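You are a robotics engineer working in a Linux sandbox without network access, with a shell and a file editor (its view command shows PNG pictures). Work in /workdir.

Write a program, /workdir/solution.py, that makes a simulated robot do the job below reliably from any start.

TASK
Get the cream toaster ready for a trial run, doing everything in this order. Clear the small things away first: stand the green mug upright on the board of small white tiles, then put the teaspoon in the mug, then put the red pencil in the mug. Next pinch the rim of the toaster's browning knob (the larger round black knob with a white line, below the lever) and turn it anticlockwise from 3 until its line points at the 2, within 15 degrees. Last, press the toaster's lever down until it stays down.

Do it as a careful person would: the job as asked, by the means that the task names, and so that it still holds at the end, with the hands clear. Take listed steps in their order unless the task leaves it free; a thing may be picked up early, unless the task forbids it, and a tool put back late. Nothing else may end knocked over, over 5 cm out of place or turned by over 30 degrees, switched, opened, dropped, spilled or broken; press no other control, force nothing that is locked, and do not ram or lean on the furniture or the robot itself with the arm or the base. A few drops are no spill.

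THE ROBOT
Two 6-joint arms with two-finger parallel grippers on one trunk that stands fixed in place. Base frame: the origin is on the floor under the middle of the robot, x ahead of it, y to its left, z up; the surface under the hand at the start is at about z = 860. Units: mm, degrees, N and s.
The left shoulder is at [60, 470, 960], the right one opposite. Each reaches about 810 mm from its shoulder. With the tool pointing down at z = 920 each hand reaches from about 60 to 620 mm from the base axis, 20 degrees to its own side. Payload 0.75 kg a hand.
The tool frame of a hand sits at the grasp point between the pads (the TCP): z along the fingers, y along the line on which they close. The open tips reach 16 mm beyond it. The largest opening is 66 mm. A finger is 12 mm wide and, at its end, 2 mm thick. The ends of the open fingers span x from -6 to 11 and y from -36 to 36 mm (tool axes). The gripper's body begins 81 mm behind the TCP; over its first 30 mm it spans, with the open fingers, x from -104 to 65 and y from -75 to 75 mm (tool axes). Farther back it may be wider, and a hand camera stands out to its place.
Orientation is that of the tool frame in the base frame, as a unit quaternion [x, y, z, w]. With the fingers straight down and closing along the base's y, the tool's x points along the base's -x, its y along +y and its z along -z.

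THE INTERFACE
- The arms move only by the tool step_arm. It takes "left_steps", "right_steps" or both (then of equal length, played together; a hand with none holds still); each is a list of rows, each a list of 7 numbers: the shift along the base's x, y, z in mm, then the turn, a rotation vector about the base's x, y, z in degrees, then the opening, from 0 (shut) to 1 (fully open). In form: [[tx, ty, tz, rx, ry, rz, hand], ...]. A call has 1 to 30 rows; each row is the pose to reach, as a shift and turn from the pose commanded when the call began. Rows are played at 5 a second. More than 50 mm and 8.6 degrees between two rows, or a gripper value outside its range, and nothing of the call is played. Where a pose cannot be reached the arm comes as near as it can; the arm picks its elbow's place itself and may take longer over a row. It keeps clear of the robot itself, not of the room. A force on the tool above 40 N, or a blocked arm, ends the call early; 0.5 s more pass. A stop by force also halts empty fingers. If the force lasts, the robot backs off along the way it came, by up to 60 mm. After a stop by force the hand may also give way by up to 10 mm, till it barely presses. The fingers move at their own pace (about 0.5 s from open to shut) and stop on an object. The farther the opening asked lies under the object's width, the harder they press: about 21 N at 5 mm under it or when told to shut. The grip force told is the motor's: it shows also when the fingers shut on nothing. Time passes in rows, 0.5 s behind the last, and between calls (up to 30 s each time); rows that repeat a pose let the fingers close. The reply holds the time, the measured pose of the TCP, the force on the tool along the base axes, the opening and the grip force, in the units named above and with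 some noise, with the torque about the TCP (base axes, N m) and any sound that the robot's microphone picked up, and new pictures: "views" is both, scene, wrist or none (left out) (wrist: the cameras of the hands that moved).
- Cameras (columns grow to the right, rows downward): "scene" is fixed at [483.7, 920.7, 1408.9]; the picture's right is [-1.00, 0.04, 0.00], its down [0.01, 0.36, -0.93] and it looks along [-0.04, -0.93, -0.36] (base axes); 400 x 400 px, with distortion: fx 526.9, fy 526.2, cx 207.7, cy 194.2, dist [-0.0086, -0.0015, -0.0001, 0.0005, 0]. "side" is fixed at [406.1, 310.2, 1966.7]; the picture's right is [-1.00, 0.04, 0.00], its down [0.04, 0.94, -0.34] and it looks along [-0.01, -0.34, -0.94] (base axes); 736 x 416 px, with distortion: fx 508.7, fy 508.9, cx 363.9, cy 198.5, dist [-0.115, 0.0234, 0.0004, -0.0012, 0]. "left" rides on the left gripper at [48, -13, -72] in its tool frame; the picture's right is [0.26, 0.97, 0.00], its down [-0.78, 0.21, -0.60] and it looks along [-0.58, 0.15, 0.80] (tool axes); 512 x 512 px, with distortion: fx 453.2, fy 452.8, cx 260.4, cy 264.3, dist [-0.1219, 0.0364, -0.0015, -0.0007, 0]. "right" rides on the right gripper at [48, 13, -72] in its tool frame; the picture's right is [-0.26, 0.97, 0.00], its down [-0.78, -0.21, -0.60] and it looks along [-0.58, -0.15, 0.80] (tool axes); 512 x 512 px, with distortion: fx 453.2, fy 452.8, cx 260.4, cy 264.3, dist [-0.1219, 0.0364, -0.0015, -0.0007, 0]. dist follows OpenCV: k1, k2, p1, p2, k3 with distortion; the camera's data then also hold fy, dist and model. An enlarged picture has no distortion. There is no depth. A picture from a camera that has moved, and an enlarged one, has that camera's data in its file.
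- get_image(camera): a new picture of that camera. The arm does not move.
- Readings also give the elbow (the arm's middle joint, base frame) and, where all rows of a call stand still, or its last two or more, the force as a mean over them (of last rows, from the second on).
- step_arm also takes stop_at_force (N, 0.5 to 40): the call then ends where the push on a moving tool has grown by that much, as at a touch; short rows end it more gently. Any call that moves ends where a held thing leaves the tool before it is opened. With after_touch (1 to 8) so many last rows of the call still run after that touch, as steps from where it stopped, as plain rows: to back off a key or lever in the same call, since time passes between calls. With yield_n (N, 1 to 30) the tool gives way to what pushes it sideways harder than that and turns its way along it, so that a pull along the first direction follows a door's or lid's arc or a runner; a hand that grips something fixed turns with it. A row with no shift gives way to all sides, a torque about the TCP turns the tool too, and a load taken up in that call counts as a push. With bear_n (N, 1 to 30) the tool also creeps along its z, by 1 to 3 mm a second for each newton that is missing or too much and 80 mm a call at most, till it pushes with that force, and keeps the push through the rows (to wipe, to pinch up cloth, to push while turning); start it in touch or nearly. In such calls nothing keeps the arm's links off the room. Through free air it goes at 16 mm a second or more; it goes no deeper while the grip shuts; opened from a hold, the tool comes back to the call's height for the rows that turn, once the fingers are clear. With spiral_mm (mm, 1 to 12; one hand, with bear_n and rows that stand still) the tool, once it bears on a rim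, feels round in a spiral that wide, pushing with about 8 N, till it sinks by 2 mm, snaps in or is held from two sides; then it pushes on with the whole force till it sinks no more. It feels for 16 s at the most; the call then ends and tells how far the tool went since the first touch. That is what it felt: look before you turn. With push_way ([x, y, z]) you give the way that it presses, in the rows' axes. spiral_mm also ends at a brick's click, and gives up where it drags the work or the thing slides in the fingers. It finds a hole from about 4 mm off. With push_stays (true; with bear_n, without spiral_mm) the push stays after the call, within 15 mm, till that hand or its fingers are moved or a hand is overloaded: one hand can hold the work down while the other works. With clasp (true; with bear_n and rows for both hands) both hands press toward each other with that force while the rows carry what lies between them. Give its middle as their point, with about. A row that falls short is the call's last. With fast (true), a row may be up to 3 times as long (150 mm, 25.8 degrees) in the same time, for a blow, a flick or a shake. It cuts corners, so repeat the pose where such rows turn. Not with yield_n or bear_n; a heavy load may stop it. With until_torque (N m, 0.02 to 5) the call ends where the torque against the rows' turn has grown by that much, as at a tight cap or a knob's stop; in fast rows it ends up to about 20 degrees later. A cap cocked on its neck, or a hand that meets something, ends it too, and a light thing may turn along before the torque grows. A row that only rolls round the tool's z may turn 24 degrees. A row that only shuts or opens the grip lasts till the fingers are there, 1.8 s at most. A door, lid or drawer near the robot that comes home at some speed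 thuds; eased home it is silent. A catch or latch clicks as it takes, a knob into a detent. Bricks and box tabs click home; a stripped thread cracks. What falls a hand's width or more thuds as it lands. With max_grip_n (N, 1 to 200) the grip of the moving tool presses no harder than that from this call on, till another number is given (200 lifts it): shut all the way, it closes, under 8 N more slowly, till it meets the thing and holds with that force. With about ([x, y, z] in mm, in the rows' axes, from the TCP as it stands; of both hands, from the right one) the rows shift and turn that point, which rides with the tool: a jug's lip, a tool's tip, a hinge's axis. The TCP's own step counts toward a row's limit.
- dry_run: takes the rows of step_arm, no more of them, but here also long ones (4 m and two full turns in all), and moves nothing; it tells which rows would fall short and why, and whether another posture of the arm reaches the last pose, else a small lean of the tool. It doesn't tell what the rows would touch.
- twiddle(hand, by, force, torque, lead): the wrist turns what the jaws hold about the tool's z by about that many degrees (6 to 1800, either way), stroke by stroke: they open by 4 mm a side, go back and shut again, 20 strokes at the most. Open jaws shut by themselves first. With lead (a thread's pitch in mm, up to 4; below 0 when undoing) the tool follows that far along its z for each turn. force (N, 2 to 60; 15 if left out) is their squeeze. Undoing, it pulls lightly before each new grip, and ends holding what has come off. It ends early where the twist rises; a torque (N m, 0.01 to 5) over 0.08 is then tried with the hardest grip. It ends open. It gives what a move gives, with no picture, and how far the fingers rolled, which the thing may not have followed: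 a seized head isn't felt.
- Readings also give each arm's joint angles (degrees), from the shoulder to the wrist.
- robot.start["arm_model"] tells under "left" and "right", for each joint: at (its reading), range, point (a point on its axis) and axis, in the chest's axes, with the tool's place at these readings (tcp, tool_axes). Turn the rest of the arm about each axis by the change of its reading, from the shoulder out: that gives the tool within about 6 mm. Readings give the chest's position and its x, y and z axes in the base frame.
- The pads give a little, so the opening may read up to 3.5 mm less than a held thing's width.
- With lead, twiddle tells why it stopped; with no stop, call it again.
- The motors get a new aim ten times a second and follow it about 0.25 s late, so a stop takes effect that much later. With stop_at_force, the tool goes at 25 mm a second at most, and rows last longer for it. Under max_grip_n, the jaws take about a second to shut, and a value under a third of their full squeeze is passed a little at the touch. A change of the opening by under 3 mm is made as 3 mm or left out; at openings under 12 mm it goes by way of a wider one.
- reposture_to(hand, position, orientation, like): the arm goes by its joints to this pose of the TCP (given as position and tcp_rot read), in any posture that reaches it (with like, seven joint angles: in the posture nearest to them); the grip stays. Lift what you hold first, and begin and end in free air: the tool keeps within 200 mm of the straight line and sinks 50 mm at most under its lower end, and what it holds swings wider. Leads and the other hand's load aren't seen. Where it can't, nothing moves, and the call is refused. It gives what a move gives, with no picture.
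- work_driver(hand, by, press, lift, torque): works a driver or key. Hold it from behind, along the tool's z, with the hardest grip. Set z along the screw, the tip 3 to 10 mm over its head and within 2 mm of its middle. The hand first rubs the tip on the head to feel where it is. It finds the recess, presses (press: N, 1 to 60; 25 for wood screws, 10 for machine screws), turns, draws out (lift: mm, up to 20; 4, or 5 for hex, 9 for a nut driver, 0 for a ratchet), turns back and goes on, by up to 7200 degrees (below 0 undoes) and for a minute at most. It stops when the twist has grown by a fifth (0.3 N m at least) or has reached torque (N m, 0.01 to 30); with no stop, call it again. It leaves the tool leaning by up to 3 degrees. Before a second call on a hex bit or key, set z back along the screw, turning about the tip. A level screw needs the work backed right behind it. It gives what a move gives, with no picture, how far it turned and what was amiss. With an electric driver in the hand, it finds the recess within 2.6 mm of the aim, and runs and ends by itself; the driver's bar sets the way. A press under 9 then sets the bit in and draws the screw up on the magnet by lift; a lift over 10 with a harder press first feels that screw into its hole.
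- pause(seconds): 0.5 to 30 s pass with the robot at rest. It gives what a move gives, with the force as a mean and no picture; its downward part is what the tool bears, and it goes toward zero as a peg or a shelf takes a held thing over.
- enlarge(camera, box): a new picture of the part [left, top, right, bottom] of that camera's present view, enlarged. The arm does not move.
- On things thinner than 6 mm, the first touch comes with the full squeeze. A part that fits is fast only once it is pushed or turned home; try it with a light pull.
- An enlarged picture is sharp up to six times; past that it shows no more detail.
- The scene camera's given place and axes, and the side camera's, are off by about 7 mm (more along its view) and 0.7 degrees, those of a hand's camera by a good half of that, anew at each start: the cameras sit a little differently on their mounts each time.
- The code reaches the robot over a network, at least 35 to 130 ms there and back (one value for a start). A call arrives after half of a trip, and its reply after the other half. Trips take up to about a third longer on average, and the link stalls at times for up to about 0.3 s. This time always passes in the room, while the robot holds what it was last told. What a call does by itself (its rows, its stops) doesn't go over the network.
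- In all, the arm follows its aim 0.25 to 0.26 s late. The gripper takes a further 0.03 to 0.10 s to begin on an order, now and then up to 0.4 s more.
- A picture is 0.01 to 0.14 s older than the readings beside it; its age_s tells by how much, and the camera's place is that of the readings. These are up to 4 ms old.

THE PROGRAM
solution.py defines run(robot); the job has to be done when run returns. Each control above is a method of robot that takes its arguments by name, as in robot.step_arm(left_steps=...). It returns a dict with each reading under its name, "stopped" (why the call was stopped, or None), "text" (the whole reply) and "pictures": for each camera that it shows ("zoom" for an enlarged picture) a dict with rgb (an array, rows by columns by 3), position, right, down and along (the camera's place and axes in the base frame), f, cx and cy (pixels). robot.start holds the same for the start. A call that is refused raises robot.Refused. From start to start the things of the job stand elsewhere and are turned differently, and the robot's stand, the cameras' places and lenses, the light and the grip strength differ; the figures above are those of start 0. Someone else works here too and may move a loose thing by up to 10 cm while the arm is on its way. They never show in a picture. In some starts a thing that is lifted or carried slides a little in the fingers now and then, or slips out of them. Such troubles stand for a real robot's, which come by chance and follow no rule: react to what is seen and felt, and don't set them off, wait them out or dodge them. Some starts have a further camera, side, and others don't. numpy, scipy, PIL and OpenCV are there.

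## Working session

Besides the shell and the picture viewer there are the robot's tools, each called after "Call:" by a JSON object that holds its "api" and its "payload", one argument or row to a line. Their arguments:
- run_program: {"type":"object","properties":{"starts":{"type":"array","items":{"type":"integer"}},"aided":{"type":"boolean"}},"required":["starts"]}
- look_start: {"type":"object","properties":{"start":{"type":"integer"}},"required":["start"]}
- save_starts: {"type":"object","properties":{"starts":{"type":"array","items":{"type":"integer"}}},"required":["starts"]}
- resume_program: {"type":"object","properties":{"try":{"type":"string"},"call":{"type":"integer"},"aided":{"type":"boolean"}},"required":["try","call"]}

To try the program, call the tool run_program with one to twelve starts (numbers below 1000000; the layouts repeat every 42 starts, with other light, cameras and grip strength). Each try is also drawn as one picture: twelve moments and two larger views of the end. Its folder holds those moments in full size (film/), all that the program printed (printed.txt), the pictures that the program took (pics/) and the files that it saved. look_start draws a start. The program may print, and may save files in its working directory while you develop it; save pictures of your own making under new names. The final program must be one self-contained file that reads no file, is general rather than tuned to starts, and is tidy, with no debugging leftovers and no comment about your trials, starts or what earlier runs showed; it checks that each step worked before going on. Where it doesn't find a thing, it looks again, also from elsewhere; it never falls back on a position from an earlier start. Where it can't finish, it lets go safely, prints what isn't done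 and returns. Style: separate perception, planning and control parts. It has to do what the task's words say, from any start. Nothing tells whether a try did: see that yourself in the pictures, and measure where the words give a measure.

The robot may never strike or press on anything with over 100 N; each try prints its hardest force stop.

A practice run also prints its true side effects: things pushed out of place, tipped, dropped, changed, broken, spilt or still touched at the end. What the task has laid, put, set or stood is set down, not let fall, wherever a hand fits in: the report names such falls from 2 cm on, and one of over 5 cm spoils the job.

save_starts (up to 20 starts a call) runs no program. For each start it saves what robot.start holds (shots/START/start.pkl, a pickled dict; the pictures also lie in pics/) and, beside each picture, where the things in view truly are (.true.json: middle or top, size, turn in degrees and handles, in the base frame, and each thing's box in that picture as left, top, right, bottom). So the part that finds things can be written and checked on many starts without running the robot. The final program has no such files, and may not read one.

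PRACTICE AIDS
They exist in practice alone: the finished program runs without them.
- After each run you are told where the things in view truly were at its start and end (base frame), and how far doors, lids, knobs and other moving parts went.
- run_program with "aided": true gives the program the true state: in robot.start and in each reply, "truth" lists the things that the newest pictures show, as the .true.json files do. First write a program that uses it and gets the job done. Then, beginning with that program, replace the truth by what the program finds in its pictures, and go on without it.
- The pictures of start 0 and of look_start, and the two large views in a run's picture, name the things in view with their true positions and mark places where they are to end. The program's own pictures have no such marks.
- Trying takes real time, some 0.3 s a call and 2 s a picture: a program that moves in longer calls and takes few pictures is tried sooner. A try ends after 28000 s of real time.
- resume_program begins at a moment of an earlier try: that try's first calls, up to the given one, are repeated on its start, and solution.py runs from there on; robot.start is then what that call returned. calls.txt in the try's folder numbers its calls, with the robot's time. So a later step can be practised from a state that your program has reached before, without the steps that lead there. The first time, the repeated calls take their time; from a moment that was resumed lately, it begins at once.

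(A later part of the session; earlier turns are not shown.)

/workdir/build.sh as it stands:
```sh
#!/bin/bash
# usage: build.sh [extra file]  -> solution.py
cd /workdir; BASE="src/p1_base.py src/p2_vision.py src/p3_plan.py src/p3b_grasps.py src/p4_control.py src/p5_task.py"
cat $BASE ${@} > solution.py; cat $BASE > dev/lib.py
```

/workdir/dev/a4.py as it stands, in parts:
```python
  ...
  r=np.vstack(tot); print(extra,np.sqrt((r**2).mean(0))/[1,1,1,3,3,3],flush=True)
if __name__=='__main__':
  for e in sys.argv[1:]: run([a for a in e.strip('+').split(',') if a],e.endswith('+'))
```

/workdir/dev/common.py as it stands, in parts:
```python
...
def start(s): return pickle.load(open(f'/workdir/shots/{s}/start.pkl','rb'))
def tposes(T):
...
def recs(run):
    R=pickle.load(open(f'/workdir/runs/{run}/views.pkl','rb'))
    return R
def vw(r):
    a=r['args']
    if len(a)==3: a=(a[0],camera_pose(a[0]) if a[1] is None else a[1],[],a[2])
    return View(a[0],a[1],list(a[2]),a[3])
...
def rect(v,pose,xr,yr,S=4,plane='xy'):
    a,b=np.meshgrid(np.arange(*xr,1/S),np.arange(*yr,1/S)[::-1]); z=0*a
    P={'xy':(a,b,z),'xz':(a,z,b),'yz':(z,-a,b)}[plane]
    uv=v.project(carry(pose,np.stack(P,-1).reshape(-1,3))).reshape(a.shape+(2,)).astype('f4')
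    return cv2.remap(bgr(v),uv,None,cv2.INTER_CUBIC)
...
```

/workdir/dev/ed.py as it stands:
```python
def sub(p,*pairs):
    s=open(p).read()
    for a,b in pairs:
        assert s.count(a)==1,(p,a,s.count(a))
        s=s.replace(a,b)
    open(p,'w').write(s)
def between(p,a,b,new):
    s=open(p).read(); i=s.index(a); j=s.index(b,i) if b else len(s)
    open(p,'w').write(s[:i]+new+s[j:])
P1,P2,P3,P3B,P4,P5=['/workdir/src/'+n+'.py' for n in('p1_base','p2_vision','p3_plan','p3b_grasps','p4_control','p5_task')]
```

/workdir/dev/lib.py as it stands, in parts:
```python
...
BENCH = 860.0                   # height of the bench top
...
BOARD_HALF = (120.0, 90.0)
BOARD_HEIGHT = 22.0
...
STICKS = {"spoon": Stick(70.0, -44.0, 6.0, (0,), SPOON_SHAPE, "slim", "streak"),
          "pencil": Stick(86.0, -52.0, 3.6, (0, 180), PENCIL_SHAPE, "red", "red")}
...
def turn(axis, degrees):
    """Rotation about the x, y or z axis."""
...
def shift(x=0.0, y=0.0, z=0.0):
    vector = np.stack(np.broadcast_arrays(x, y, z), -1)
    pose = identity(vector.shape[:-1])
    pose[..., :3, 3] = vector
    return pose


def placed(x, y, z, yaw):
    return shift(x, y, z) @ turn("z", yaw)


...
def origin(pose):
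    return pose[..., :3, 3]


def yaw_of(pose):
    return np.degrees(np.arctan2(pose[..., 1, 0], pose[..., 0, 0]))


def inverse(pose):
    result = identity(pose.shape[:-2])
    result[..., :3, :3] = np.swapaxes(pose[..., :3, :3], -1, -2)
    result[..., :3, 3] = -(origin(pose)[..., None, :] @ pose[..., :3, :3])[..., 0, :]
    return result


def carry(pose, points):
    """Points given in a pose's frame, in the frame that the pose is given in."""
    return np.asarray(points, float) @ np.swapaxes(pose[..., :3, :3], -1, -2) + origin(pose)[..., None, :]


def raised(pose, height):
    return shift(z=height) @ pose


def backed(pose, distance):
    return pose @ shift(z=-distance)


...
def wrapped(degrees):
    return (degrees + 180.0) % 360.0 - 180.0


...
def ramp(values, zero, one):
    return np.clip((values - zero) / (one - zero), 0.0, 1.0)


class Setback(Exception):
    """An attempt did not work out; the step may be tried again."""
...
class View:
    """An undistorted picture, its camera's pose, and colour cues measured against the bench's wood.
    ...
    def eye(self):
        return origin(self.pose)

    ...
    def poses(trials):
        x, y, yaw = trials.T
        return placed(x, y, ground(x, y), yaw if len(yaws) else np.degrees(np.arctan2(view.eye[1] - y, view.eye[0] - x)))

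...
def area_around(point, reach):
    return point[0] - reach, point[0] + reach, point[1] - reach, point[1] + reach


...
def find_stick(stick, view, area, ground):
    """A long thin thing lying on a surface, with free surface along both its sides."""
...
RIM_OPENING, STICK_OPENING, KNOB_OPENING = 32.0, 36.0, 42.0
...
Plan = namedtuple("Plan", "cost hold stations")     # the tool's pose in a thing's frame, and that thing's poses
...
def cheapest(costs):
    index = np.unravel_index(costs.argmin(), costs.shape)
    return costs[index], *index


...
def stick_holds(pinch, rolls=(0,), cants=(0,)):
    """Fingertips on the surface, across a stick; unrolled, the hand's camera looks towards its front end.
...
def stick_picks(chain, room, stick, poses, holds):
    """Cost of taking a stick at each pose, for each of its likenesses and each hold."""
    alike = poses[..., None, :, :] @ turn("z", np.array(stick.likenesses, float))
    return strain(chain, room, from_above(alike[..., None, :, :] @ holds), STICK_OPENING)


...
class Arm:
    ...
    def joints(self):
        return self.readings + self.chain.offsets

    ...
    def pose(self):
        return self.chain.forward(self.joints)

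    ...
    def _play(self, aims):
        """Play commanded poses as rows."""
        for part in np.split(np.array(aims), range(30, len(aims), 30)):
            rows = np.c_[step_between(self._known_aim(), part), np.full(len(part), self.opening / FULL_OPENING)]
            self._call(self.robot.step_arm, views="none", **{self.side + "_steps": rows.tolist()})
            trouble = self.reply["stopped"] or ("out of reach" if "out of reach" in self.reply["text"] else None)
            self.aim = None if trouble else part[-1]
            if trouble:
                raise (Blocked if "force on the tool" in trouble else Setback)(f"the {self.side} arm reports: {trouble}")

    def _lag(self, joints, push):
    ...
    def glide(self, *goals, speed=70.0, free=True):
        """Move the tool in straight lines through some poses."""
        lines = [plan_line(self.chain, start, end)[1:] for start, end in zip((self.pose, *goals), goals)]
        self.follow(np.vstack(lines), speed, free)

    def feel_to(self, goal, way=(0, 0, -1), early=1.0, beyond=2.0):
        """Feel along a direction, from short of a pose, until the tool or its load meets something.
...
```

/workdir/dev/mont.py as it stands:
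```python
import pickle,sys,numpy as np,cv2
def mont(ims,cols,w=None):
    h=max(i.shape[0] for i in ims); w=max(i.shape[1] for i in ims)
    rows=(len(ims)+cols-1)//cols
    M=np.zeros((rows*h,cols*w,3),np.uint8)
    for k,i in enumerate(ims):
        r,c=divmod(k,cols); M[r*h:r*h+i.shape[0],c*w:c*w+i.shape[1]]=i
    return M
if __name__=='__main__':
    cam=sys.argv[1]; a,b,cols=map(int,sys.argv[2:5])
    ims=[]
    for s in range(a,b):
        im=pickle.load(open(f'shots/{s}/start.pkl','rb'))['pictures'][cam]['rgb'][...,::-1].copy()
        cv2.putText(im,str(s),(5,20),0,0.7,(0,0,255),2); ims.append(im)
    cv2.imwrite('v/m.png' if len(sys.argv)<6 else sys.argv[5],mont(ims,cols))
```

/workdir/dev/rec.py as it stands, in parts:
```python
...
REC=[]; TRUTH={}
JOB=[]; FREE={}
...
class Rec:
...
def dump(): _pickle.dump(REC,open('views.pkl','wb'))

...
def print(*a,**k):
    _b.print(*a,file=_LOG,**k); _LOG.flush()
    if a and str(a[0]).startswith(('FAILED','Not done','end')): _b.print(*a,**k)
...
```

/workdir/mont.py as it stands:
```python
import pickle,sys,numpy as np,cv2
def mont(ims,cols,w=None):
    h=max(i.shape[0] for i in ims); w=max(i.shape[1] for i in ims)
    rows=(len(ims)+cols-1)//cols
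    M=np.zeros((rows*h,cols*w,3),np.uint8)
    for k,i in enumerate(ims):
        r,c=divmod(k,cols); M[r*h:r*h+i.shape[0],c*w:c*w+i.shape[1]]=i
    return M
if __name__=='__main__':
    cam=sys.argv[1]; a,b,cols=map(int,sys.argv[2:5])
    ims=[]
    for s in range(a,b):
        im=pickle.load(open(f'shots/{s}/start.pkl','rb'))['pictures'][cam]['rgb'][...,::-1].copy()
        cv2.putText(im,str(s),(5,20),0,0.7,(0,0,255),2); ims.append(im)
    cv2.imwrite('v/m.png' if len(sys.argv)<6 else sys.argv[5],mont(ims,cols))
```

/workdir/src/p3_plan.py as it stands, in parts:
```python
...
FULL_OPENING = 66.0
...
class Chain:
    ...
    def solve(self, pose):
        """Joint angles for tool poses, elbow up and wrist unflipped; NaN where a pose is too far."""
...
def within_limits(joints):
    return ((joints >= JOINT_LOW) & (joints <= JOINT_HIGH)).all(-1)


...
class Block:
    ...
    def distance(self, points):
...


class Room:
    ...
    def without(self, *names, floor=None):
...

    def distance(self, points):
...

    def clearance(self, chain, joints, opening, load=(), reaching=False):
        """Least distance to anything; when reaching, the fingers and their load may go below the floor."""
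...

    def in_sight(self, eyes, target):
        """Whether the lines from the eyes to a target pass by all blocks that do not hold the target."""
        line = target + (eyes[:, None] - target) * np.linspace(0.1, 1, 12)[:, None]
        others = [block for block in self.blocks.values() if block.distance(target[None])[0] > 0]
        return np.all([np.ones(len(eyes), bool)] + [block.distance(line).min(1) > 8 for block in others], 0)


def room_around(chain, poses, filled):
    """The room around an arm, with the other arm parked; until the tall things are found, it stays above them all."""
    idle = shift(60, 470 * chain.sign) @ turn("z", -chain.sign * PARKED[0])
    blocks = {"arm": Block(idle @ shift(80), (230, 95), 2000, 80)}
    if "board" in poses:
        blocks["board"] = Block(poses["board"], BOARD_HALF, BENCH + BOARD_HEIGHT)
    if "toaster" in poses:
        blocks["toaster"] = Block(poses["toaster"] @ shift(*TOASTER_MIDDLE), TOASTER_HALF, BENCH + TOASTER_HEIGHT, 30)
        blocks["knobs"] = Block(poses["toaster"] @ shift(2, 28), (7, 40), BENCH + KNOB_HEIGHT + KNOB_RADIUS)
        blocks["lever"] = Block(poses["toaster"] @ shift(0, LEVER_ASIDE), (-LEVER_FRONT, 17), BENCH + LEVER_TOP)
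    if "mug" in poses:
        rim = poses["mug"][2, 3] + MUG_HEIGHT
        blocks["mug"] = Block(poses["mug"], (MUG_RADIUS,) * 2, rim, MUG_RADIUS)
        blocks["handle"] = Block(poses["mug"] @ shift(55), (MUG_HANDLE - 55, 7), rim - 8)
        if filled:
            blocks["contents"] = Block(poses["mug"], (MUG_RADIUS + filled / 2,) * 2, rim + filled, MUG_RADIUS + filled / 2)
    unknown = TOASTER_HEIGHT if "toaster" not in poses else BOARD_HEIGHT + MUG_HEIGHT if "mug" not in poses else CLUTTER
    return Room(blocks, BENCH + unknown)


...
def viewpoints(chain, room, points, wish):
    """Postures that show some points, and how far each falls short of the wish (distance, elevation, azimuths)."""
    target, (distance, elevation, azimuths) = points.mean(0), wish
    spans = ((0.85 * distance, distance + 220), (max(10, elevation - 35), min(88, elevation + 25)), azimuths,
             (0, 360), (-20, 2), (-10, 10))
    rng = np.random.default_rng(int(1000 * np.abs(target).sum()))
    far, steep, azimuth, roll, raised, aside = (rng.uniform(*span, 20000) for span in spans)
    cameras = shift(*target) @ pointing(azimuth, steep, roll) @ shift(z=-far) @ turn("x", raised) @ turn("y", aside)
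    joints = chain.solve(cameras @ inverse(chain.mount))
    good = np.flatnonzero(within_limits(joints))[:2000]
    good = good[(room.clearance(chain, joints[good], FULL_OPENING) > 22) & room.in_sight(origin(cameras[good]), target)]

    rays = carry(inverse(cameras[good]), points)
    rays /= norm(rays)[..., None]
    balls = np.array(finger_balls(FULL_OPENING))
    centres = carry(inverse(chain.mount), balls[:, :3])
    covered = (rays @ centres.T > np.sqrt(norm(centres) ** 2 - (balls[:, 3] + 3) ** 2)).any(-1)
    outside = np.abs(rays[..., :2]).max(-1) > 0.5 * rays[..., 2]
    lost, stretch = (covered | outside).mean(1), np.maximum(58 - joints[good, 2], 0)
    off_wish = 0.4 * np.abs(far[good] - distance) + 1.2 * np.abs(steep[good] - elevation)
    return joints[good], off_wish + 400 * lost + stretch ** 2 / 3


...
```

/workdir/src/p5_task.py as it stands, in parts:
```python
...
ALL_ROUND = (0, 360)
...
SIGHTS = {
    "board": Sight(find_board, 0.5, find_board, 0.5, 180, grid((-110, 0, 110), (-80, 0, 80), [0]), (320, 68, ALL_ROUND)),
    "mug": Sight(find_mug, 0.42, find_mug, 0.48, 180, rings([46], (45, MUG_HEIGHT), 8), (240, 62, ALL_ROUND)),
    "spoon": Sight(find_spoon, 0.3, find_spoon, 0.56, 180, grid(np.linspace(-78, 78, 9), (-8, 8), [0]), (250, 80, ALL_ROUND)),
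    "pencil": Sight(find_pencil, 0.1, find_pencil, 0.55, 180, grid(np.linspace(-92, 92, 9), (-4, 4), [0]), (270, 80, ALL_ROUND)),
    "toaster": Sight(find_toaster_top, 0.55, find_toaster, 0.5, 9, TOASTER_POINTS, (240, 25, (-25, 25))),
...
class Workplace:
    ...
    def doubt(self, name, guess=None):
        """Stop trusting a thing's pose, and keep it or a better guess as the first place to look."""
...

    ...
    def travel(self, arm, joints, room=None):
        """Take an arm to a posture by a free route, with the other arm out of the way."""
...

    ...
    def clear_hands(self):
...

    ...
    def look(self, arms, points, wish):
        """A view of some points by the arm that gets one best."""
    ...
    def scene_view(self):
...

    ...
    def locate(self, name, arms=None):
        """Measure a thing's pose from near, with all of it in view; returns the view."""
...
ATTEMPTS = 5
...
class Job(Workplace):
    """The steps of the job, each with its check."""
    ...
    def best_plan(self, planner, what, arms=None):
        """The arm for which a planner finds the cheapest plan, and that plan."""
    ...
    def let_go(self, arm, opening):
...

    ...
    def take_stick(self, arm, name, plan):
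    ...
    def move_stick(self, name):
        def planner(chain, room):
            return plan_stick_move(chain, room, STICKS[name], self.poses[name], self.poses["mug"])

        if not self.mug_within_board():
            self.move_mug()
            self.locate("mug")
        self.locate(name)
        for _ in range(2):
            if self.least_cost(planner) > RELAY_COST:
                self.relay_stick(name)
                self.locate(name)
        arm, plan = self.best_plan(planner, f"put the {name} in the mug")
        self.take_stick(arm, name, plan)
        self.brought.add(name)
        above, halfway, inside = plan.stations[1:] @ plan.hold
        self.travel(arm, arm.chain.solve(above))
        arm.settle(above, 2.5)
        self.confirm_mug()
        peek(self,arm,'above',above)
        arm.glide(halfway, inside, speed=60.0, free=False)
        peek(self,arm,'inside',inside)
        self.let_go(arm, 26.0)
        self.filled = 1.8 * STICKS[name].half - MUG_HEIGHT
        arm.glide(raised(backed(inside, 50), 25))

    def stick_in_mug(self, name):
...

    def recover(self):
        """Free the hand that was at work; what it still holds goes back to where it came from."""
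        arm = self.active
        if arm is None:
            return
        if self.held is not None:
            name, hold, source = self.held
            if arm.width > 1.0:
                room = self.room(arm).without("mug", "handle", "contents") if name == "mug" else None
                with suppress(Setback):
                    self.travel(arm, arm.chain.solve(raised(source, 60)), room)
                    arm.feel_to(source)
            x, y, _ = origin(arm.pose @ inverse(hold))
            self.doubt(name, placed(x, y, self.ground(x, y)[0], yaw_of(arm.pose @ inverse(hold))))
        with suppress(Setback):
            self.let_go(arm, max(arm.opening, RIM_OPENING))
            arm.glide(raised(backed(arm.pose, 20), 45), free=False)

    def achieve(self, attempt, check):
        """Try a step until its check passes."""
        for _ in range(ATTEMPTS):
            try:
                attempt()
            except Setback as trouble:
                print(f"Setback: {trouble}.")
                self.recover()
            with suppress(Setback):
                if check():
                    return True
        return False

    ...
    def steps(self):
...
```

View /workdir/v/a.png

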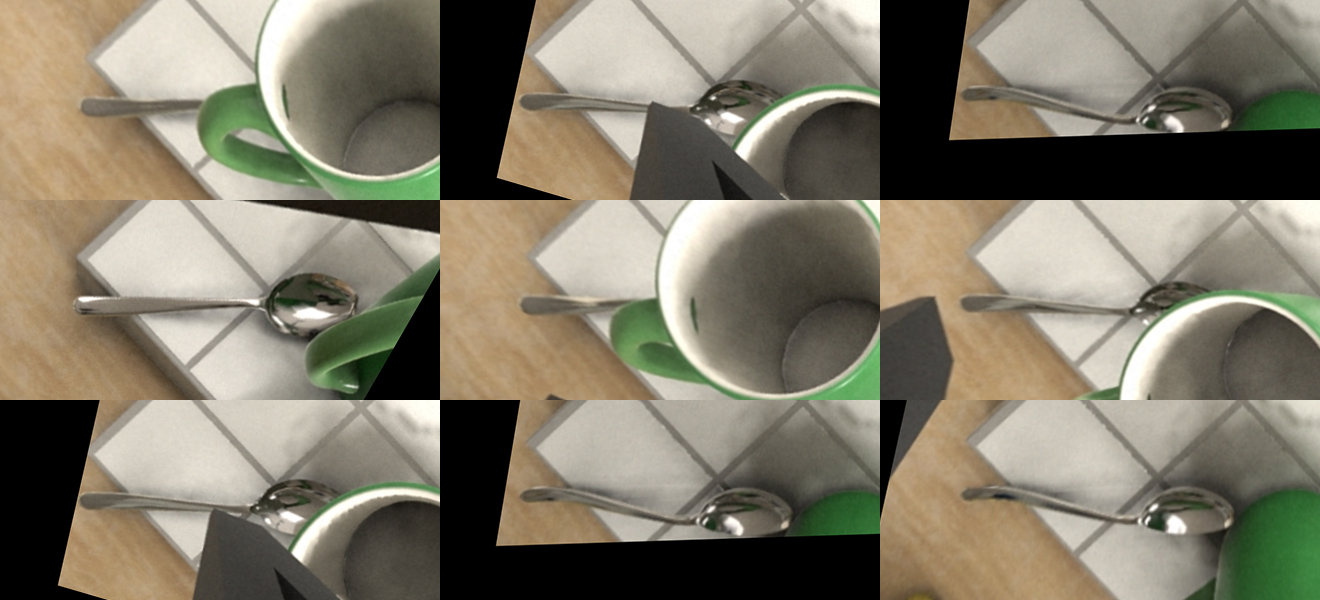

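```bash
cd /workdir; grep -H -B1 "SLIP" runs/0*/log.txt | cut -c1-230; grep -H "left the tool" runs/0*/log.txt runs/0*/printed.txt | grep '!!' | cut -c1-150; ls -d runs/0{19,2}*_* | wc -l
```

```text
runs/018_start18/log.txt-   !! call 44 step_arm stopped in row 5 (left hand): the held thing left the tool; the commanded p []
runs/018_start18/log.txt:   SLIP mug [562.4, 134.8, 990.3] [('mug', [606.0, 117.0, 907.0], 0), ('teaspoon', [344.0, -4.0, 867.0], 0), ('pencil', [455.0, -239.0, 864.0], 0)]
--
runs/019_start21/log.txt-   !! call 45 step_arm stopped in row 6 (left hand): the held thing left the tool; the commanded p []
runs/019_start21/log.txt:   SLIP mug [676.0, 149.1, 1000.5] [('mug', [657.0, 123.0, 907.0], 0), ('teaspoon', [406.0, 36.0, 867.0], 0), ('pencil', [494.0, -209.0, 864.0], 0)]
--
runs/019_start21/log.txt-   !! call 190 step_arm stopped in row 8 (left hand): the held thing left the tool; the commanded p []
runs/019_start21/log.txt:   SLIP pencil [453.9, -16.8, 943.7] [('mug', [395.0, 267.0, 930.0], 0), ('teaspoon', [418.0, 248.0, 955.0], 72), ('pencil', [460.0, -58.0, 864.0], 18)]
--
runs/019_start27/log.txt-   !! call 111 step_arm stopped in row 8 (right hand): the held thing left the tool; the commanded  []
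runs/019_start27/log.txt:   SLIP spoon [316.2, -134.4, 938.7] [('mug', [352.0, 179.0, 930.0], 0), ('teaspoon', [321.0, -100.0, 867.0], 13), ('pencil', [367.0, -233.0, 864.0], 0)]
--
runs/021_start32/log.txt-   !! call 72 step_arm stopped in row 8 (right hand): the held thing left the tool; the commanded  []
runs/021_start32/log.txt:   SLIP spoon [411.2, -202.8, 951.5] [('mug', [395.0, 63.0, 930.0], 0), ('teaspoon', [398.0, -170.0, 867.0], 13), ('pencil', [486.0, -310.0, 864.0], 0)]
--
runs/022_start8/log.txt-   !! call 164 step_arm stopped in row 20 (right hand): the held thing left the tool; the commanded []
runs/022_start8/log.txt:   SLIP None [461.8, -69.2, 917.7] [('mug', [361.0, 260.0, 930.0], 0), ('teaspoon', [359.0, 269.0, 955.0], 79), ('pencil', [353.0, 232.0, 961.0], 67)]
--
runs/025_start53/log.txt-   !! call 82 step_arm stopped in row 6 (left hand): the held thing left the tool; the commanded p []
runs/025_start53/log.txt:   SLIP spoon [400.6, 20.0, 945.9] [('mug', [439.0, 315.0, 930.0], 0), ('teaspoon', [406.0, 33.0, 867.0], 5), ('pencil', [414.0, -155.0, 864.0], 0)]
--
runs/026_start70/log.txt-   !! call 126 step_arm stopped in row 6 (left hand): the held thing left the tool; the commanded p []
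runs/026_start70/log.txt:   SLIP pencil [359.4, -4.0, 945.9] [('mug', [401.0, 247.0, 930.0], 0), ('teaspoon', [380.0, 222.0, 951.0], 121), ('pencil', [362.0, -56.0, 864.0], 36)]
--
runs/026_start70/log.txt-   !! call 143 step_arm stopped in row 6 (left hand): the held thing left the tool; the commanded p []
runs/026_start70/log.txt:   SLIP pencil [359.7, 1.0, 942.8] [('mug', [401.0, 247.0, 930.0], 0), ('teaspoon', [380.0, 222.0, 951.0], 121), ('pencil', [361.0, -52.0, 864.0], 18)]
--
runs/026_start71/log.txt-   !! call 81 step_arm stopped in row 10 (left hand): the held thing left the tool; the commanded  []
runs/026_start71/log.txt:   SLIP spoon [437.7, 130.6, 1009.6] [('mug', [365.0, 362.0, 930.0], 0), ('teaspoon', [518.0, 119.0, 867.0], 0), ('pencil', [429.0, -86.0, 864.0], 0)]
--
runs/026_start73/log.txt-   !! call 78 step_arm stopped in row 11 (right hand): the held thing left the tool; the commanded []
runs/026_start73/log.txt:   SLIP spoon [385.8, 0.6, 969.2] [('mug', [414.0, 159.0, 930.0], 0), ('teaspoon', [374.0, 2.0, 867.0], 18), ('pencil', [370.0, -306.0, 864.0], 0)]
runs/014_start18/log.txt:   !! call 42 step_arm stopped in row 5 (left hand): the held thing left the tool; the commanded p []
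runs/014_start18/log.txt:   !! call 237 step_arm stopped in row 8 (right hand): the held thing left the tool; the commanded  []
runs/014_start6/log.txt:   !! call 165 step_arm stopped in row 6 (left hand): the held thing left the tool; the commanded p []
runs/016_start6/log.txt:   !! call 147 step_arm stopped in row 12 (right hand): the held thing left the tool; the commanded []
runs/018_start18/log.txt:   !! call 44 step_arm stopped in row 5 (left hand): the held thing left the tool; the commanded p []
runs/019_start21/log.txt:   !! call 45 step_arm stopped in row 6 (left hand): the held thing left the tool; the commanded p []
runs/019_start21/log.txt:   !! call 190 step_arm stopped in row 8 (left hand): the held thing left the tool; the commanded p []
runs/019_start27/log.txt:   !! call 111 step_arm stopped in row 8 (right hand): the held thing left the tool; the commanded  []
runs/021_start32/log.txt:   !! call 72 step_arm stopped in row 8 (right hand): the held thing left the tool; the commanded  []
runs/022_start8/log.txt:   !! call 164 step_arm stopped in row 20 (right hand): the held thing left the tool; the commanded []
runs/025_start53/log.txt:   !! call 82 step_arm stopped in row 6 (left hand): the held thing left the tool; the commanded p []
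runs/026_start70/log.txt:   !! call 126 step_arm stopped in row 6 (left hand): the held thing left the tool; the commanded p []
runs/026_start70/log.txt:   !! call 143 step_arm stopped in row 6 (left hand): the held thing left the tool; the commanded p []
runs/026_start71/log.txt:   !! call 81 step_arm stopped in row 10 (left hand): the held thing left the tool; the commanded  []
runs/026_start73/log.txt:   !! call 78 step_arm stopped in row 11 (right hand): the held thing left the tool; the commanded []
42
```

```bash
cd /workdir/dev; cat > t42.py <<'E'
from common import *
R=recs('026_start73')
P=tposes(R[40]['truth']); sp=P['spoon'].copy(); sp[2,3]=882
def ground(x,y):
    local = carry(inverse(P["board"]), np.c_[x, y, 0 * x])
    return BENCH + BOARD_HEIGHT * (np.abs(local[:, :2]) < BOARD_HALF).all(1)
def cue(v,lo=0.15,hi=0.4):
    light=np.log(cv2.GaussianBlur(v.rgb,(0,0),0.8)+4)[...,1]
    w=int(36*v.focal[0]*max(-v.pose[2,2],0.3)/(v.eye[2]-BENCH))|1
    k=np.ones((w,w),np.uint8)
    wide=v.cues['grey']-v.cues['slim']
    sh=cv2.morphologyEx(light,cv2.MORPH_BLACKHAT,k)
    return (v.cues['slim']+wide*ramp(sh,lo,hi)).astype('f4')
if __name__=='__main__':
  ims=[]
  for i in (30,33,56,69,92,58,36):
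    v=vw(R[i]); v.cues['x']=cue(v); v.cues['y']=(v.cues['slim']+(v.cues['grey']-v.cues['slim'])*v.cues['streak']).astype('f4')
    row=[rect(v,sp@shift(0,0,5),(-110,110),(-50,50),2)]
    for c in 'xy':
        p,s=find_stick(STICKS['spoon']._replace(cue=c),v,area_around(origin(sp),140),ground)
        print(i,c,round(s,2),origin(p)-origin(sp),round(wrapped(yaw_of(p)-yaw_of(sp))))
        u=View.__new__(View); u.__dict__=dict(v.__dict__); u.rgb=np.repeat(v.cues[c][...,None]*255,3,2)
        row.append(rect(u,sp@shift(0,0,5),(-110,110),(-50,50),2))
    ims.append(np.hstack(row))
  cv2.imwrite('/workdir/v/a.png',np.vstack(ims))
E
python t42.py
```

```text
30 x 0.34 [16.2 -9.2  0. ] -3
30 y 0.45 [4.4 1.2 0. ] -2
33 x 0.26 [-85.4 -41.9   0. ] 128
33 y 0.37 [-30.3 -10.3   0. ] -39
56 x 0.37 [12.8 -2.5  0. ] -7
56 y 0.37 [9.4 0.1 0. ] -6
69 x 0.25 [-85.1 -39.6   0. ] 128
69 y 0.38 [-30.1  -9.7   0. ] -39
92 x 0.33 [ 23.6 -12.9   0. ] -5
92 y 0.44 [-17.  -20.5   0. ] -55
58 x 0.26 [-71.6  51.8   0. ] -178
58 y 0.36 [-28.7 -22.7   0. ] -40
36 x 0.22 [-84.  -43.1   0. ] 128
36 y 0.36 [-84.1 -41.9   0. ] 128
```

View /workdir/v/a.png

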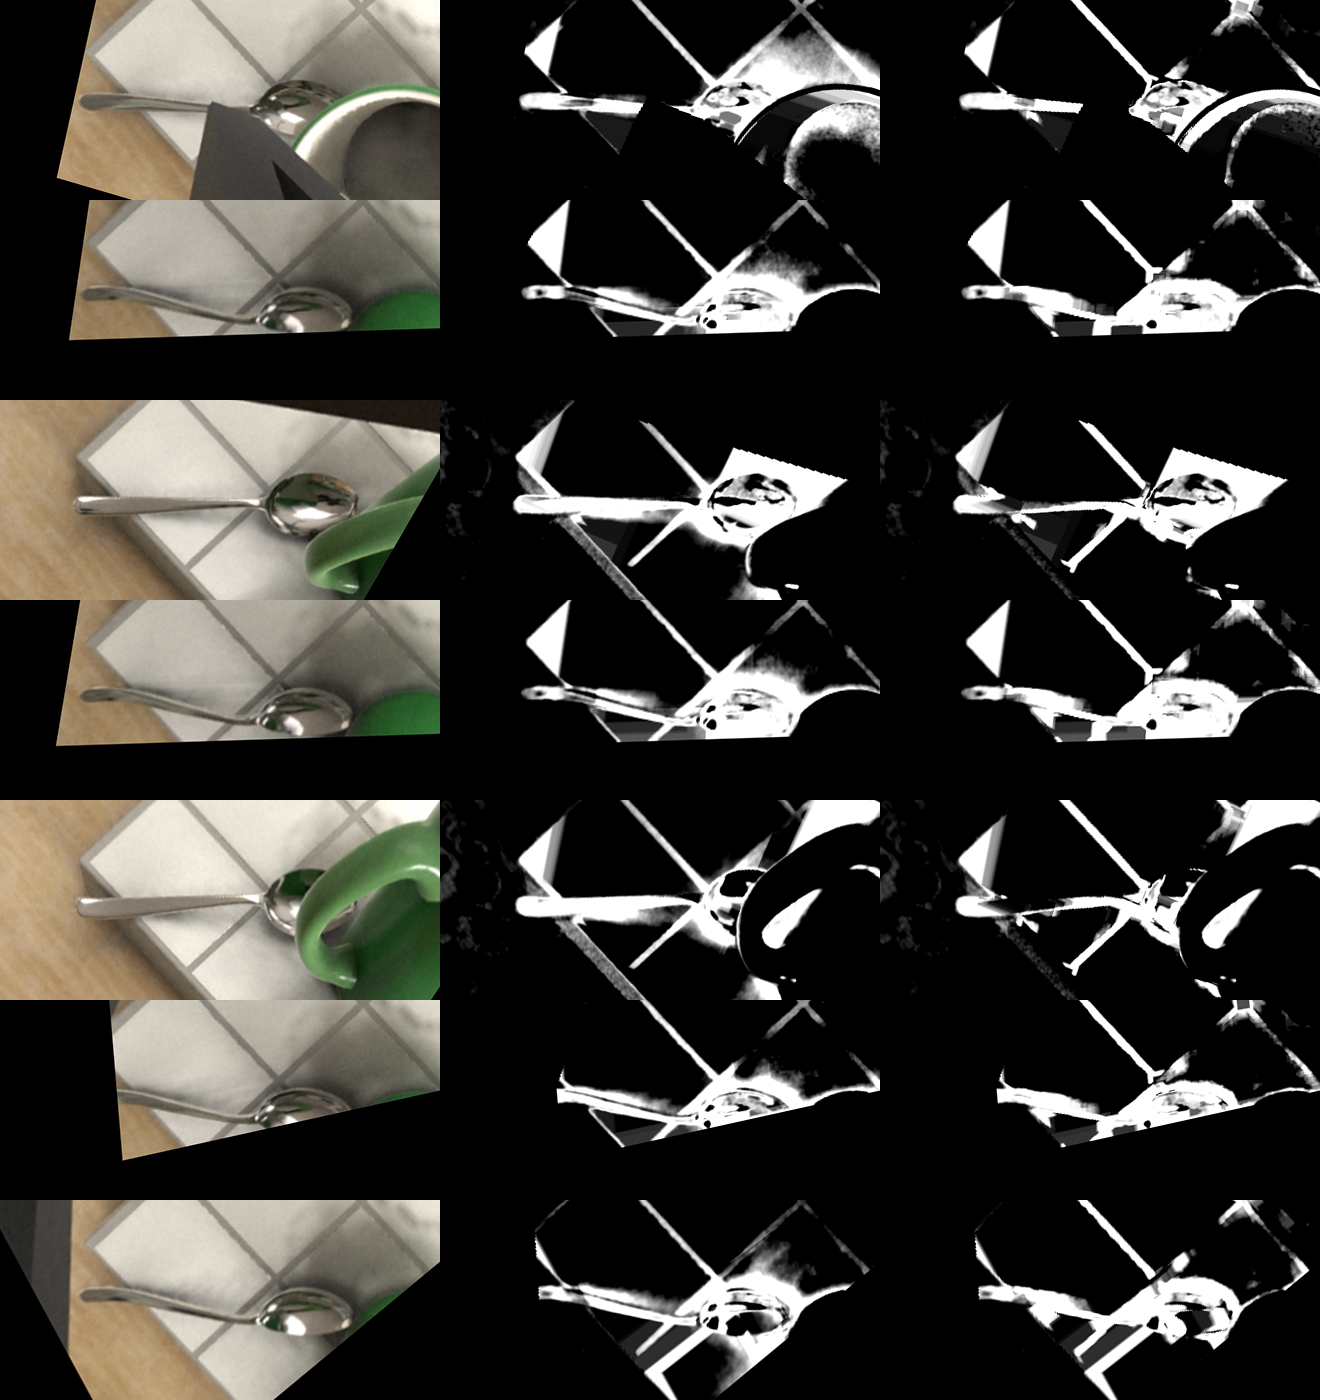

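```bash
cd /workdir/dev; cat > e1.py <<'E'
from ed import *
sub(P4,('''            self.aim = None if trouble else part[-1]
            if trouble:
''','''            self.aim = None if trouble else part[-1]
            if trouble:
                self.load = () if "left the tool" in trouble else self.load
'''))
between(P5,'    def recover(self):','    def achieve(','''    def put_back(self, arm):
        """Set the held thing down where it was taken from, unless it has slipped out."""
        name, _, source = self.held
        room = self.room(arm).without("mug", "handle", "contents") if name == "mug" else None
        for _ in range(ATTEMPTS):
            with suppress(Setback):
                if len(arm.load):
                    self.travel(arm, arm.chain.solve(raised(source, 60)), room)
                    arm.feel_to(source, early=12.0)
                return

    def recover(self):
        """Free the hand that was at work."""
        arm = self.active
        if arm is None:
            return
        if self.held is not None:
            self.put_back(arm)
            last_seen = arm.pose @ inverse(self.held.hold)
            x, y, _ = origin(last_seen)
            self.doubt(self.held.name, placed(x, y, self.ground(x, y)[0], yaw_of(last_seen)))
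        with suppress(Setback):
            self.let_go(arm, max(arm.opening, RIM_OPENING))
            arm.glide(raised(backed(arm.pose, 20), 45), free=False)

''')
sub(P5,('''        arm.glide(halfway, inside, speed=60.0, free=False)
''','''        try:
            arm.glide(halfway, inside, speed=60.0, free=False)
        except Blocked:
            arm.glide(above, free=False)
            raise
'''))
between(P3,'    def in_sight(','\n\ndef room_around','''    def hides(self, eyes, points):
        """For each eye and each of a thing's points, whether a block other than that thing's own lies between them."""
        lines = points[:, None] + (eyes[:, None, None] - points[:, None]) * np.linspace(0.08, 0.8, 10)[:, None]
        others = [block for block in self.blocks.values() if block.distance(points.mean(0)[None])[0] > 0]
        return np.any([block.distance(lines).min(-1) < 5 for block in others], 0)
''')
sub(P3,('good = good[(room.clearance(chain, joints[good], FULL_OPENING) > 22) & room.in_sight(origin(cameras[good]), target)]',
        'good = good[room.clearance(chain, joints[good], FULL_OPENING) > 22]'),
 ('''    lost, stretch = (covered | outside).mean(1), np.maximum(58 - joints[good, 2], 0)
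''','''    lost = (covered | outside | room.hides(origin(cameras[good]), points)).mean(1)
    stretch = np.maximum(58 - joints[good, 2], 0)
'''))
E
cat ed.py; python e1.py; cd ..; grep -n -A8 "def hides" src/p3_plan.py; grep -n -A5 "def recover" src/p5_task.py | head; grep -n -B3 -A3 "def achieve" src/p5_task.py
cat > dev/x11.py <<'E'
def run(robot):
    robot=Rec(robot); job=Job(robot); JOB.append(job)
    rng=np.random.default_rng(int(abs(robot.start['left_position'][0])*100))
    try:
        for what,attempt,check in job.steps()[:3]:
            print('==',what,robot.n,robot.t)
            if not job.achieve(attempt,check): print('FAILED'); return
        off=origin(job.poses['board'])-origin(tposes()['board']); off[2]=0
        S=STICKS['spoon']
        def tp():
            p=shift(*off)@tposes()['spoon']; p[2,3]=job.ground(p[0,3],p[1,3])[0]; return p
        job.locate('spoon')
        for k in range(3):
            try:
                pose=job.poses['spoon']
                def planner(chain,room):
                    holds,awk=stick_holds(-25,(0,180),(-20,-10,0,10,20))
                    c,l,h=cheapest(stick_picks(chain,room,S,pose,holds)+awk); return Plan(c,holds[h],[pose])
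                arm,plan=job.best_plan(planner,'take',[job.arms[0]] if np.isfinite(planner(job.arms[0].chain,job.room(job.arms[0])).cost) else None)
                job.take_stick(arm,'spoon',plan)
                for _ in range(500):
                    g=job.poses['board']@placed(rng.uniform(-100,100),rng.uniform(-75,75),rng.uniform(45,80),rng.uniform(0,360))@turn('y',rng.uniform(0,30))
                    q=arm.chain.solve(g@plan.hold)
                    if within_limits(q) and job.room(arm).clearance(arm.chain,q,36,arm.load)>10: break
                else: raise Setback('no place')
                job.travel(arm,q); job.let_go(arm,36.0); arm.glide(raised(arm.pose,40))
            except Setback as x: print('SB',x); job.recover()
            job.scene_view(); job.look(job.arms,carry(tp(),SIGHTS['spoon'].points),(300,70,ALL_ROUND)); print('spoon',TRUTH['teaspoon'],origin(inverse(job.poses['board'])@tp()))
            for w in ((250,80,ALL_ROUND),(250,72,(0,120)),(250,72,(180,300))):
                try: v=job.look(job.arms,carry(tp(),SIGHTS['spoon'].points),w); REC[v.idx].update(test=1,known=dict(job.poses),true=tp()); print(' view',v.idx)
                except Setback as x: print('SB',x)
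            job.poses['spoon']=tp()
        job.clear_hands(); print('end',robot.n,robot.t)
    finally: dump()
E
./build.sh dev/rec.py dev/x11.py
```

```text
def sub(p,*pairs):
    s=open(p).read()
    for a,b in pairs:
        assert s.count(a)==1,(p,a,s.count(a))
        s=s.replace(a,b)
    open(p,'w').write(s)
def between(p,a,b,new):
    s=open(p).read(); i=s.index(a); j=s.index(b,i) if b else len(s)
    open(p,'w').write(s[:i]+new+s[j:])
P1,P2,P3,P3B,P4,P5=['/workdir/src/'+n+'.py' for n in('p1_base','p2_vision','p3_plan','p3b_grasps','p4_control','p5_task')]
127:    def hides(self, eyes, points):
128-        """For each eye and each of a thing's points, whether a block other than that thing's own lies between them."""
129-        lines = points[:, None] + (eyes[:, None, None] - points[:, None]) * np.linspace(0.08, 0.8, 10)[:, None]
130-        others = [block for block in self.blocks.values() if block.distance(points.mean(0)[None])[0] > 0]
131-        return np.any([block.distance(lines).min(-1) < 5 for block in others], 0)
132-
133-
134-def room_around(chain, poses, filled):
135-    """The room around an arm, with the other arm parked; until the tall things are found, it stays above them all."""
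449:    def recover(self):
450-        """Free the hand that was at work."""
451-        arm = self.active
452-        if arm is None:
453-            return
454-        if self.held is not None:
460-            self.let_go(arm, max(arm.opening, RIM_OPENING))
461-            arm.glide(raised(backed(arm.pose, 20), 45), free=False)
462-
463:    def achieve(self, attempt, check):
464-        """Try a step until its check passes."""
465-        for _ in range(ATTEMPTS):
466-            try:
```

Call:
{"api": "run_program", "payload": {
  "starts": [4,10,13,29],
  "aided": true
}}

```text
start 4: the program crashed; ended at 245 s after 122 calls; force stops 3, the hardest at 40 N; side effects: teaspoon is still touched; picture: runs/028_start4/film.png
truly, at the start (base frame, mm): mug middle [604.0, 103.0, 907.0], turned -111.0 degrees; tile sample board middle [420.0, 236.0, 871.0], turned -90.0 degrees; teaspoon middle [366.0, -41.0, 867.0], turned 27.0 degrees; pencil middle [361.0, -242.0, 864.0], turned -164.0 degrees; toaster browning dial middle [552.0, -94.0, 898.0], turned to 100.0 degrees (shut 0.0, open 250.0); toaster lever middle [661.0, -64.0, 986.0], slid to -0.0 (shut 0.0, open 76.0); toaster cancel button middle [555.0, -34.0, 898.0], slid to -0.0 (shut 0.0, open 2.0)
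truly, at the end (base frame, mm): mug middle [402.0, 238.0, 930.0], turned 171.0 degrees; tile sample board middle [420.0, 236.0, 871.0], turned -90.0 degrees; teaspoon middle [360.0, -108.0, 871.0], turned 35.0 degrees; pencil middle [361.0, -242.0, 864.0], turned -164.0 degrees; toaster browning dial middle [552.0, -94.0, 898.0], turned to 100.0 degrees (shut 0.0, open 250.0); toaster lever middle [661.0, -64.0, 986.0], slid to -0.0 (shut 0.0, open 76.0); toaster middle [692.0, -64.0, 955.0], turned -90.0 degrees
truly, parts that move: toaster browning dial turns from 0 (shut) to 250 (open) degrees: 100 at the start, 100 to 100 on the way, 100 at the end; toaster lever slides from 0 (shut) to 76 (open) mm: -0 at the start, -0 to -0 on the way, -0 at the end; toaster cancel button slides from 0 (shut) to 2 (open) mm: -0 at the start, -0 to -0 on the way, -0 at the end; vacuum lifter plunger slides from 0 (shut) to 20 (open) mm: -0 at the start, -0 to -0 on the way, -0 at the end
Traceback (most recent call last):
  File "solution.py", line 1764, in run
    job.take_stick(arm,'spoon',plan)
    ~~~~~~~~~~~~~~^^^^^^^^^^^^^^^^^^
  File "solution.py", line 1474, in take_stick
    arm.glide(raised(pick, 70))
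    ~~~~~~~~~^^^^^^^^^^^^^^^^^^
  File "solution.py", line 1125, in glide
    lines = [plan_line(self.chain, start, end)[1:] for start, end in zip((self.pose, *goals), goals)]
             ~~~~~~~~~^^^^^^^^^^^^^^^^^^^^^^^^
  File "solution.py", line 739, in plan_line
    raise Setback("the arm cannot follow a straight line there")
<run_path>.Setback: the arm cannot follow a straight line there

During handling of the above exception, another exception occurred:

Traceback (most recent call last):
  File "solution.py", line 1771, in run
    except Setback as x: print('SB',x); job.recover()
                                        ~~~~~~~~~~~^^
  File "solution.py", line 1630, in recover
    self.put_back(arm)
    ~~~~~~~~~~~~~^^^^^
  File "solution.py", line 1620, in put_back
    self.travel(arm, arm.chain.solve(raised(source, 60)), room)
    ~~~~~~~~~~~^^^^^^^^^^^^^^^^^^^^^^^^^^^^^^^^^^^^^^^^^^^^^^^^
  File "solution.py", line 1233, in travel
    route = plan_route(arm.chain, room or self.room(arm), arm.joints, joints, arm.opening, arm.load)
  File "solution.py", line 718, in plan_route
    if clear([start, goal]):
       ~~~~~^^^^^^^^^^^^^^^
  File "solution.py", line 714, in clear
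    path = np.vstack([np.linspace(a, b, 2 + int(effort(a, b) / 2.5)) for a, b in zip(corners, corners[1:])])
                                            ~~~^^^^^^^^^^^^^^^^^^^^
ValueError: cannot convert float NaN to integer

start 10: the program ran to its end; ended at 227 s after 118 calls; force stops 0; side effects: none; picture: runs/028_start10/film.png
truly, at the start (base frame, mm): mug middle [627.0, 145.0, 907.0], turned -4.0 degrees; tile sample board middle [420.0, 302.0, 871.0], turned -90.0 degrees; teaspoon middle [328.0, 54.0, 867.0], turned -36.0 degrees; pencil middle [417.0, -76.0, 864.0], turned 29.0 degrees; toaster browning dial middle [552.0, -28.0, 898.0], turned to 100.0 degrees (shut 0.0, open 250.0); toaster lever middle [661.0, 2.0, 986.0], slid to -0.0 (shut 0.0, open 76.0); marked panel middle [420.0, 592.0, 875.0], turned -90.0 degrees; MDF panel middle [420.0, 882.0, 875.0], turned -90.0 degrees
truly, at the end (base frame, mm): mug middle [435.0, 291.0, 930.0], turned -40.0 degrees; tile sample board middle [420.0, 302.0, 871.0], turned -90.0 degrees; teaspoon middle [370.0, 373.0, 890.0], turned -114.0 degrees; pencil middle [417.0, -76.0, 864.0], turned 29.0 degrees; toaster browning dial middle [552.0, -28.0, 898.0], turned to 100.0 degrees (shut 0.0, open 250.0); toaster lever middle [661.0, 2.0, 986.0], slid to -0.0 (shut 0.0, open 76.0); marked panel middle [420.0, 592.0, 875.0], turned -90.0 degrees
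truly, parts that move: toaster browning dial turns from 0 (shut) to 250 (open) degrees: 100 at the start, 100 to 100 on the way, 100 at the end; toaster lever slides from 0 (shut) to 76 (open) mm: -0 at the start, -0 to -0 on the way, -0 at the end; toaster cancel button slides from 0 (shut) to 2 (open) mm: -0 at the start, -0 to -0 on the way, -0 at the end; vacuum lifter plunger slides from 0 (shut) to 20 (open) mm: -0 at the start, -0 to -0 on the way, -0 at the end; vacuum release button slides from 0 (shut) to 4 (open) mm: -0 at the start, -0 to -0 on the way, -0 at the end
end 118 227.0

start 13: the program ran to its end; ended at 246 s after 120 calls; force stops 0; side effects: none; picture: runs/028_start13/film.png
truly, at the start (base frame, mm): mug middle [559.0, 97.0, 907.0], turned -163.0 degrees; tile sample board middle [378.0, 241.0, 871.0], turned -87.0 degrees; teaspoon middle [339.0, -12.0, 867.0], turned -145.0 degrees; pencil middle [416.0, -235.0, 864.0], turned 145.0 degrees; toaster browning dial middle [552.0, -92.0, 898.0], turned to 100.0 degrees (shut 0.0, open 250.0); toaster lever middle [661.0, -62.0, 986.0], slid to -0.0 (shut 0.0, open 76.0); toaster cancel button middle [555.0, -32.0, 898.0], slid to -0.0 (shut 0.0, open 2.0)
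truly, at the end (base frame, mm): mug middle [370.0, 256.0, 930.0], turned 109.0 degrees; tile sample board middle [378.0, 241.0, 871.0], turned -87.0 degrees; teaspoon middle [312.0, 305.0, 890.0], turned 66.0 degrees; pencil middle [416.0, -235.0, 864.0], turned 145.0 degrees; toaster browning dial middle [552.0, -92.0, 898.0], turned to 100.0 degrees (shut 0.0, open 250.0); toaster lever middle [661.0, -62.0, 986.0], slid to -0.0 (shut 0.0, open 76.0); marked panel middle [420.0, 528.0, 875.0], turned -90.0 degrees; MDF panel middle [420.0, 818.0, 875.0], turned -90.0 degrees
truly, parts that move: toaster browning dial turns from 0 (shut) to 250 (open) degrees: 100 at the start, 100 to 100 on the way, 100 at the end; toaster lever slides from 0 (shut) to 76 (open) mm: -0 at the start, -0 to -0 on the way, -0 at the end; toaster cancel button slides from 0 (shut) to 2 (open) mm: -0 at the start, -0 to -0 on the way, -0 at the end; vacuum lifter plunger slides from 0 (shut) to 20 (open) mm: -0 at the start, -0 to -0 on the way, -0 at the end
end 120 246.4

start 29: the program ran to its end; ended at 257 s after 123 calls; force stops 0; side effects: none; picture: runs/028_start29/film.png
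truly, at the start (base frame, mm): mug middle [650.0, 203.0, 907.0], turned -162.0 degrees; tile sample board middle [379.0, 347.0, 871.0], turned -5.0 degrees; teaspoon middle [389.0, 102.0, 867.0], turned 168.0 degrees; pencil middle [429.0, -86.0, 864.0], turned -129.0 degrees; toaster browning dial middle [552.0, -8.0, 898.0], turned to 100.0 degrees (shut 0.0, open 250.0); toaster lever middle [661.0, 22.0, 986.0], slid to -0.0 (shut 0.0, open 76.0)
truly, at the end (base frame, mm): mug middle [365.0, 360.0, 930.0], turned 131.0 degrees; tile sample board middle [379.0, 347.0, 871.0], turned -5.0 degrees; teaspoon middle [494.0, 285.0, 881.0], turned 20.0 degrees; pencil middle [429.0, -86.0, 864.0], turned -129.0 degrees; toaster browning dial middle [552.0, -8.0, 898.0], turned to 100.0 degrees (shut 0.0, open 250.0); toaster lever middle [661.0, 22.0, 986.0], slid to -0.0 (shut 0.0, open 76.0); marked panel middle [420.0, 612.0, 875.0], turned -90.0 degrees
truly, parts that move: toaster browning dial turns from 0 (shut) to 250 (open) degrees: 100 at the start, 100 to 100 on the way, 100 at the end; toaster lever slides from 0 (shut) to 76 (open) mm: -0 at the start, -0 to -0 on the way, -0 at the end; toaster cancel button slides from 0 (shut) to 2 (open) mm: -0 at the start, -0 to -0 on the way, -0 at the end; vacuum lifter plunger slides from 0 (shut) to 20 (open) mm: -0 at the start, -0 to -0 on the way, -0 at the end; vacuum release button slides from 0 (shut) to 4 (open) mm: -0 at the start, -0 to -0 on the way, -0 at the end
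end 123 256.6
```

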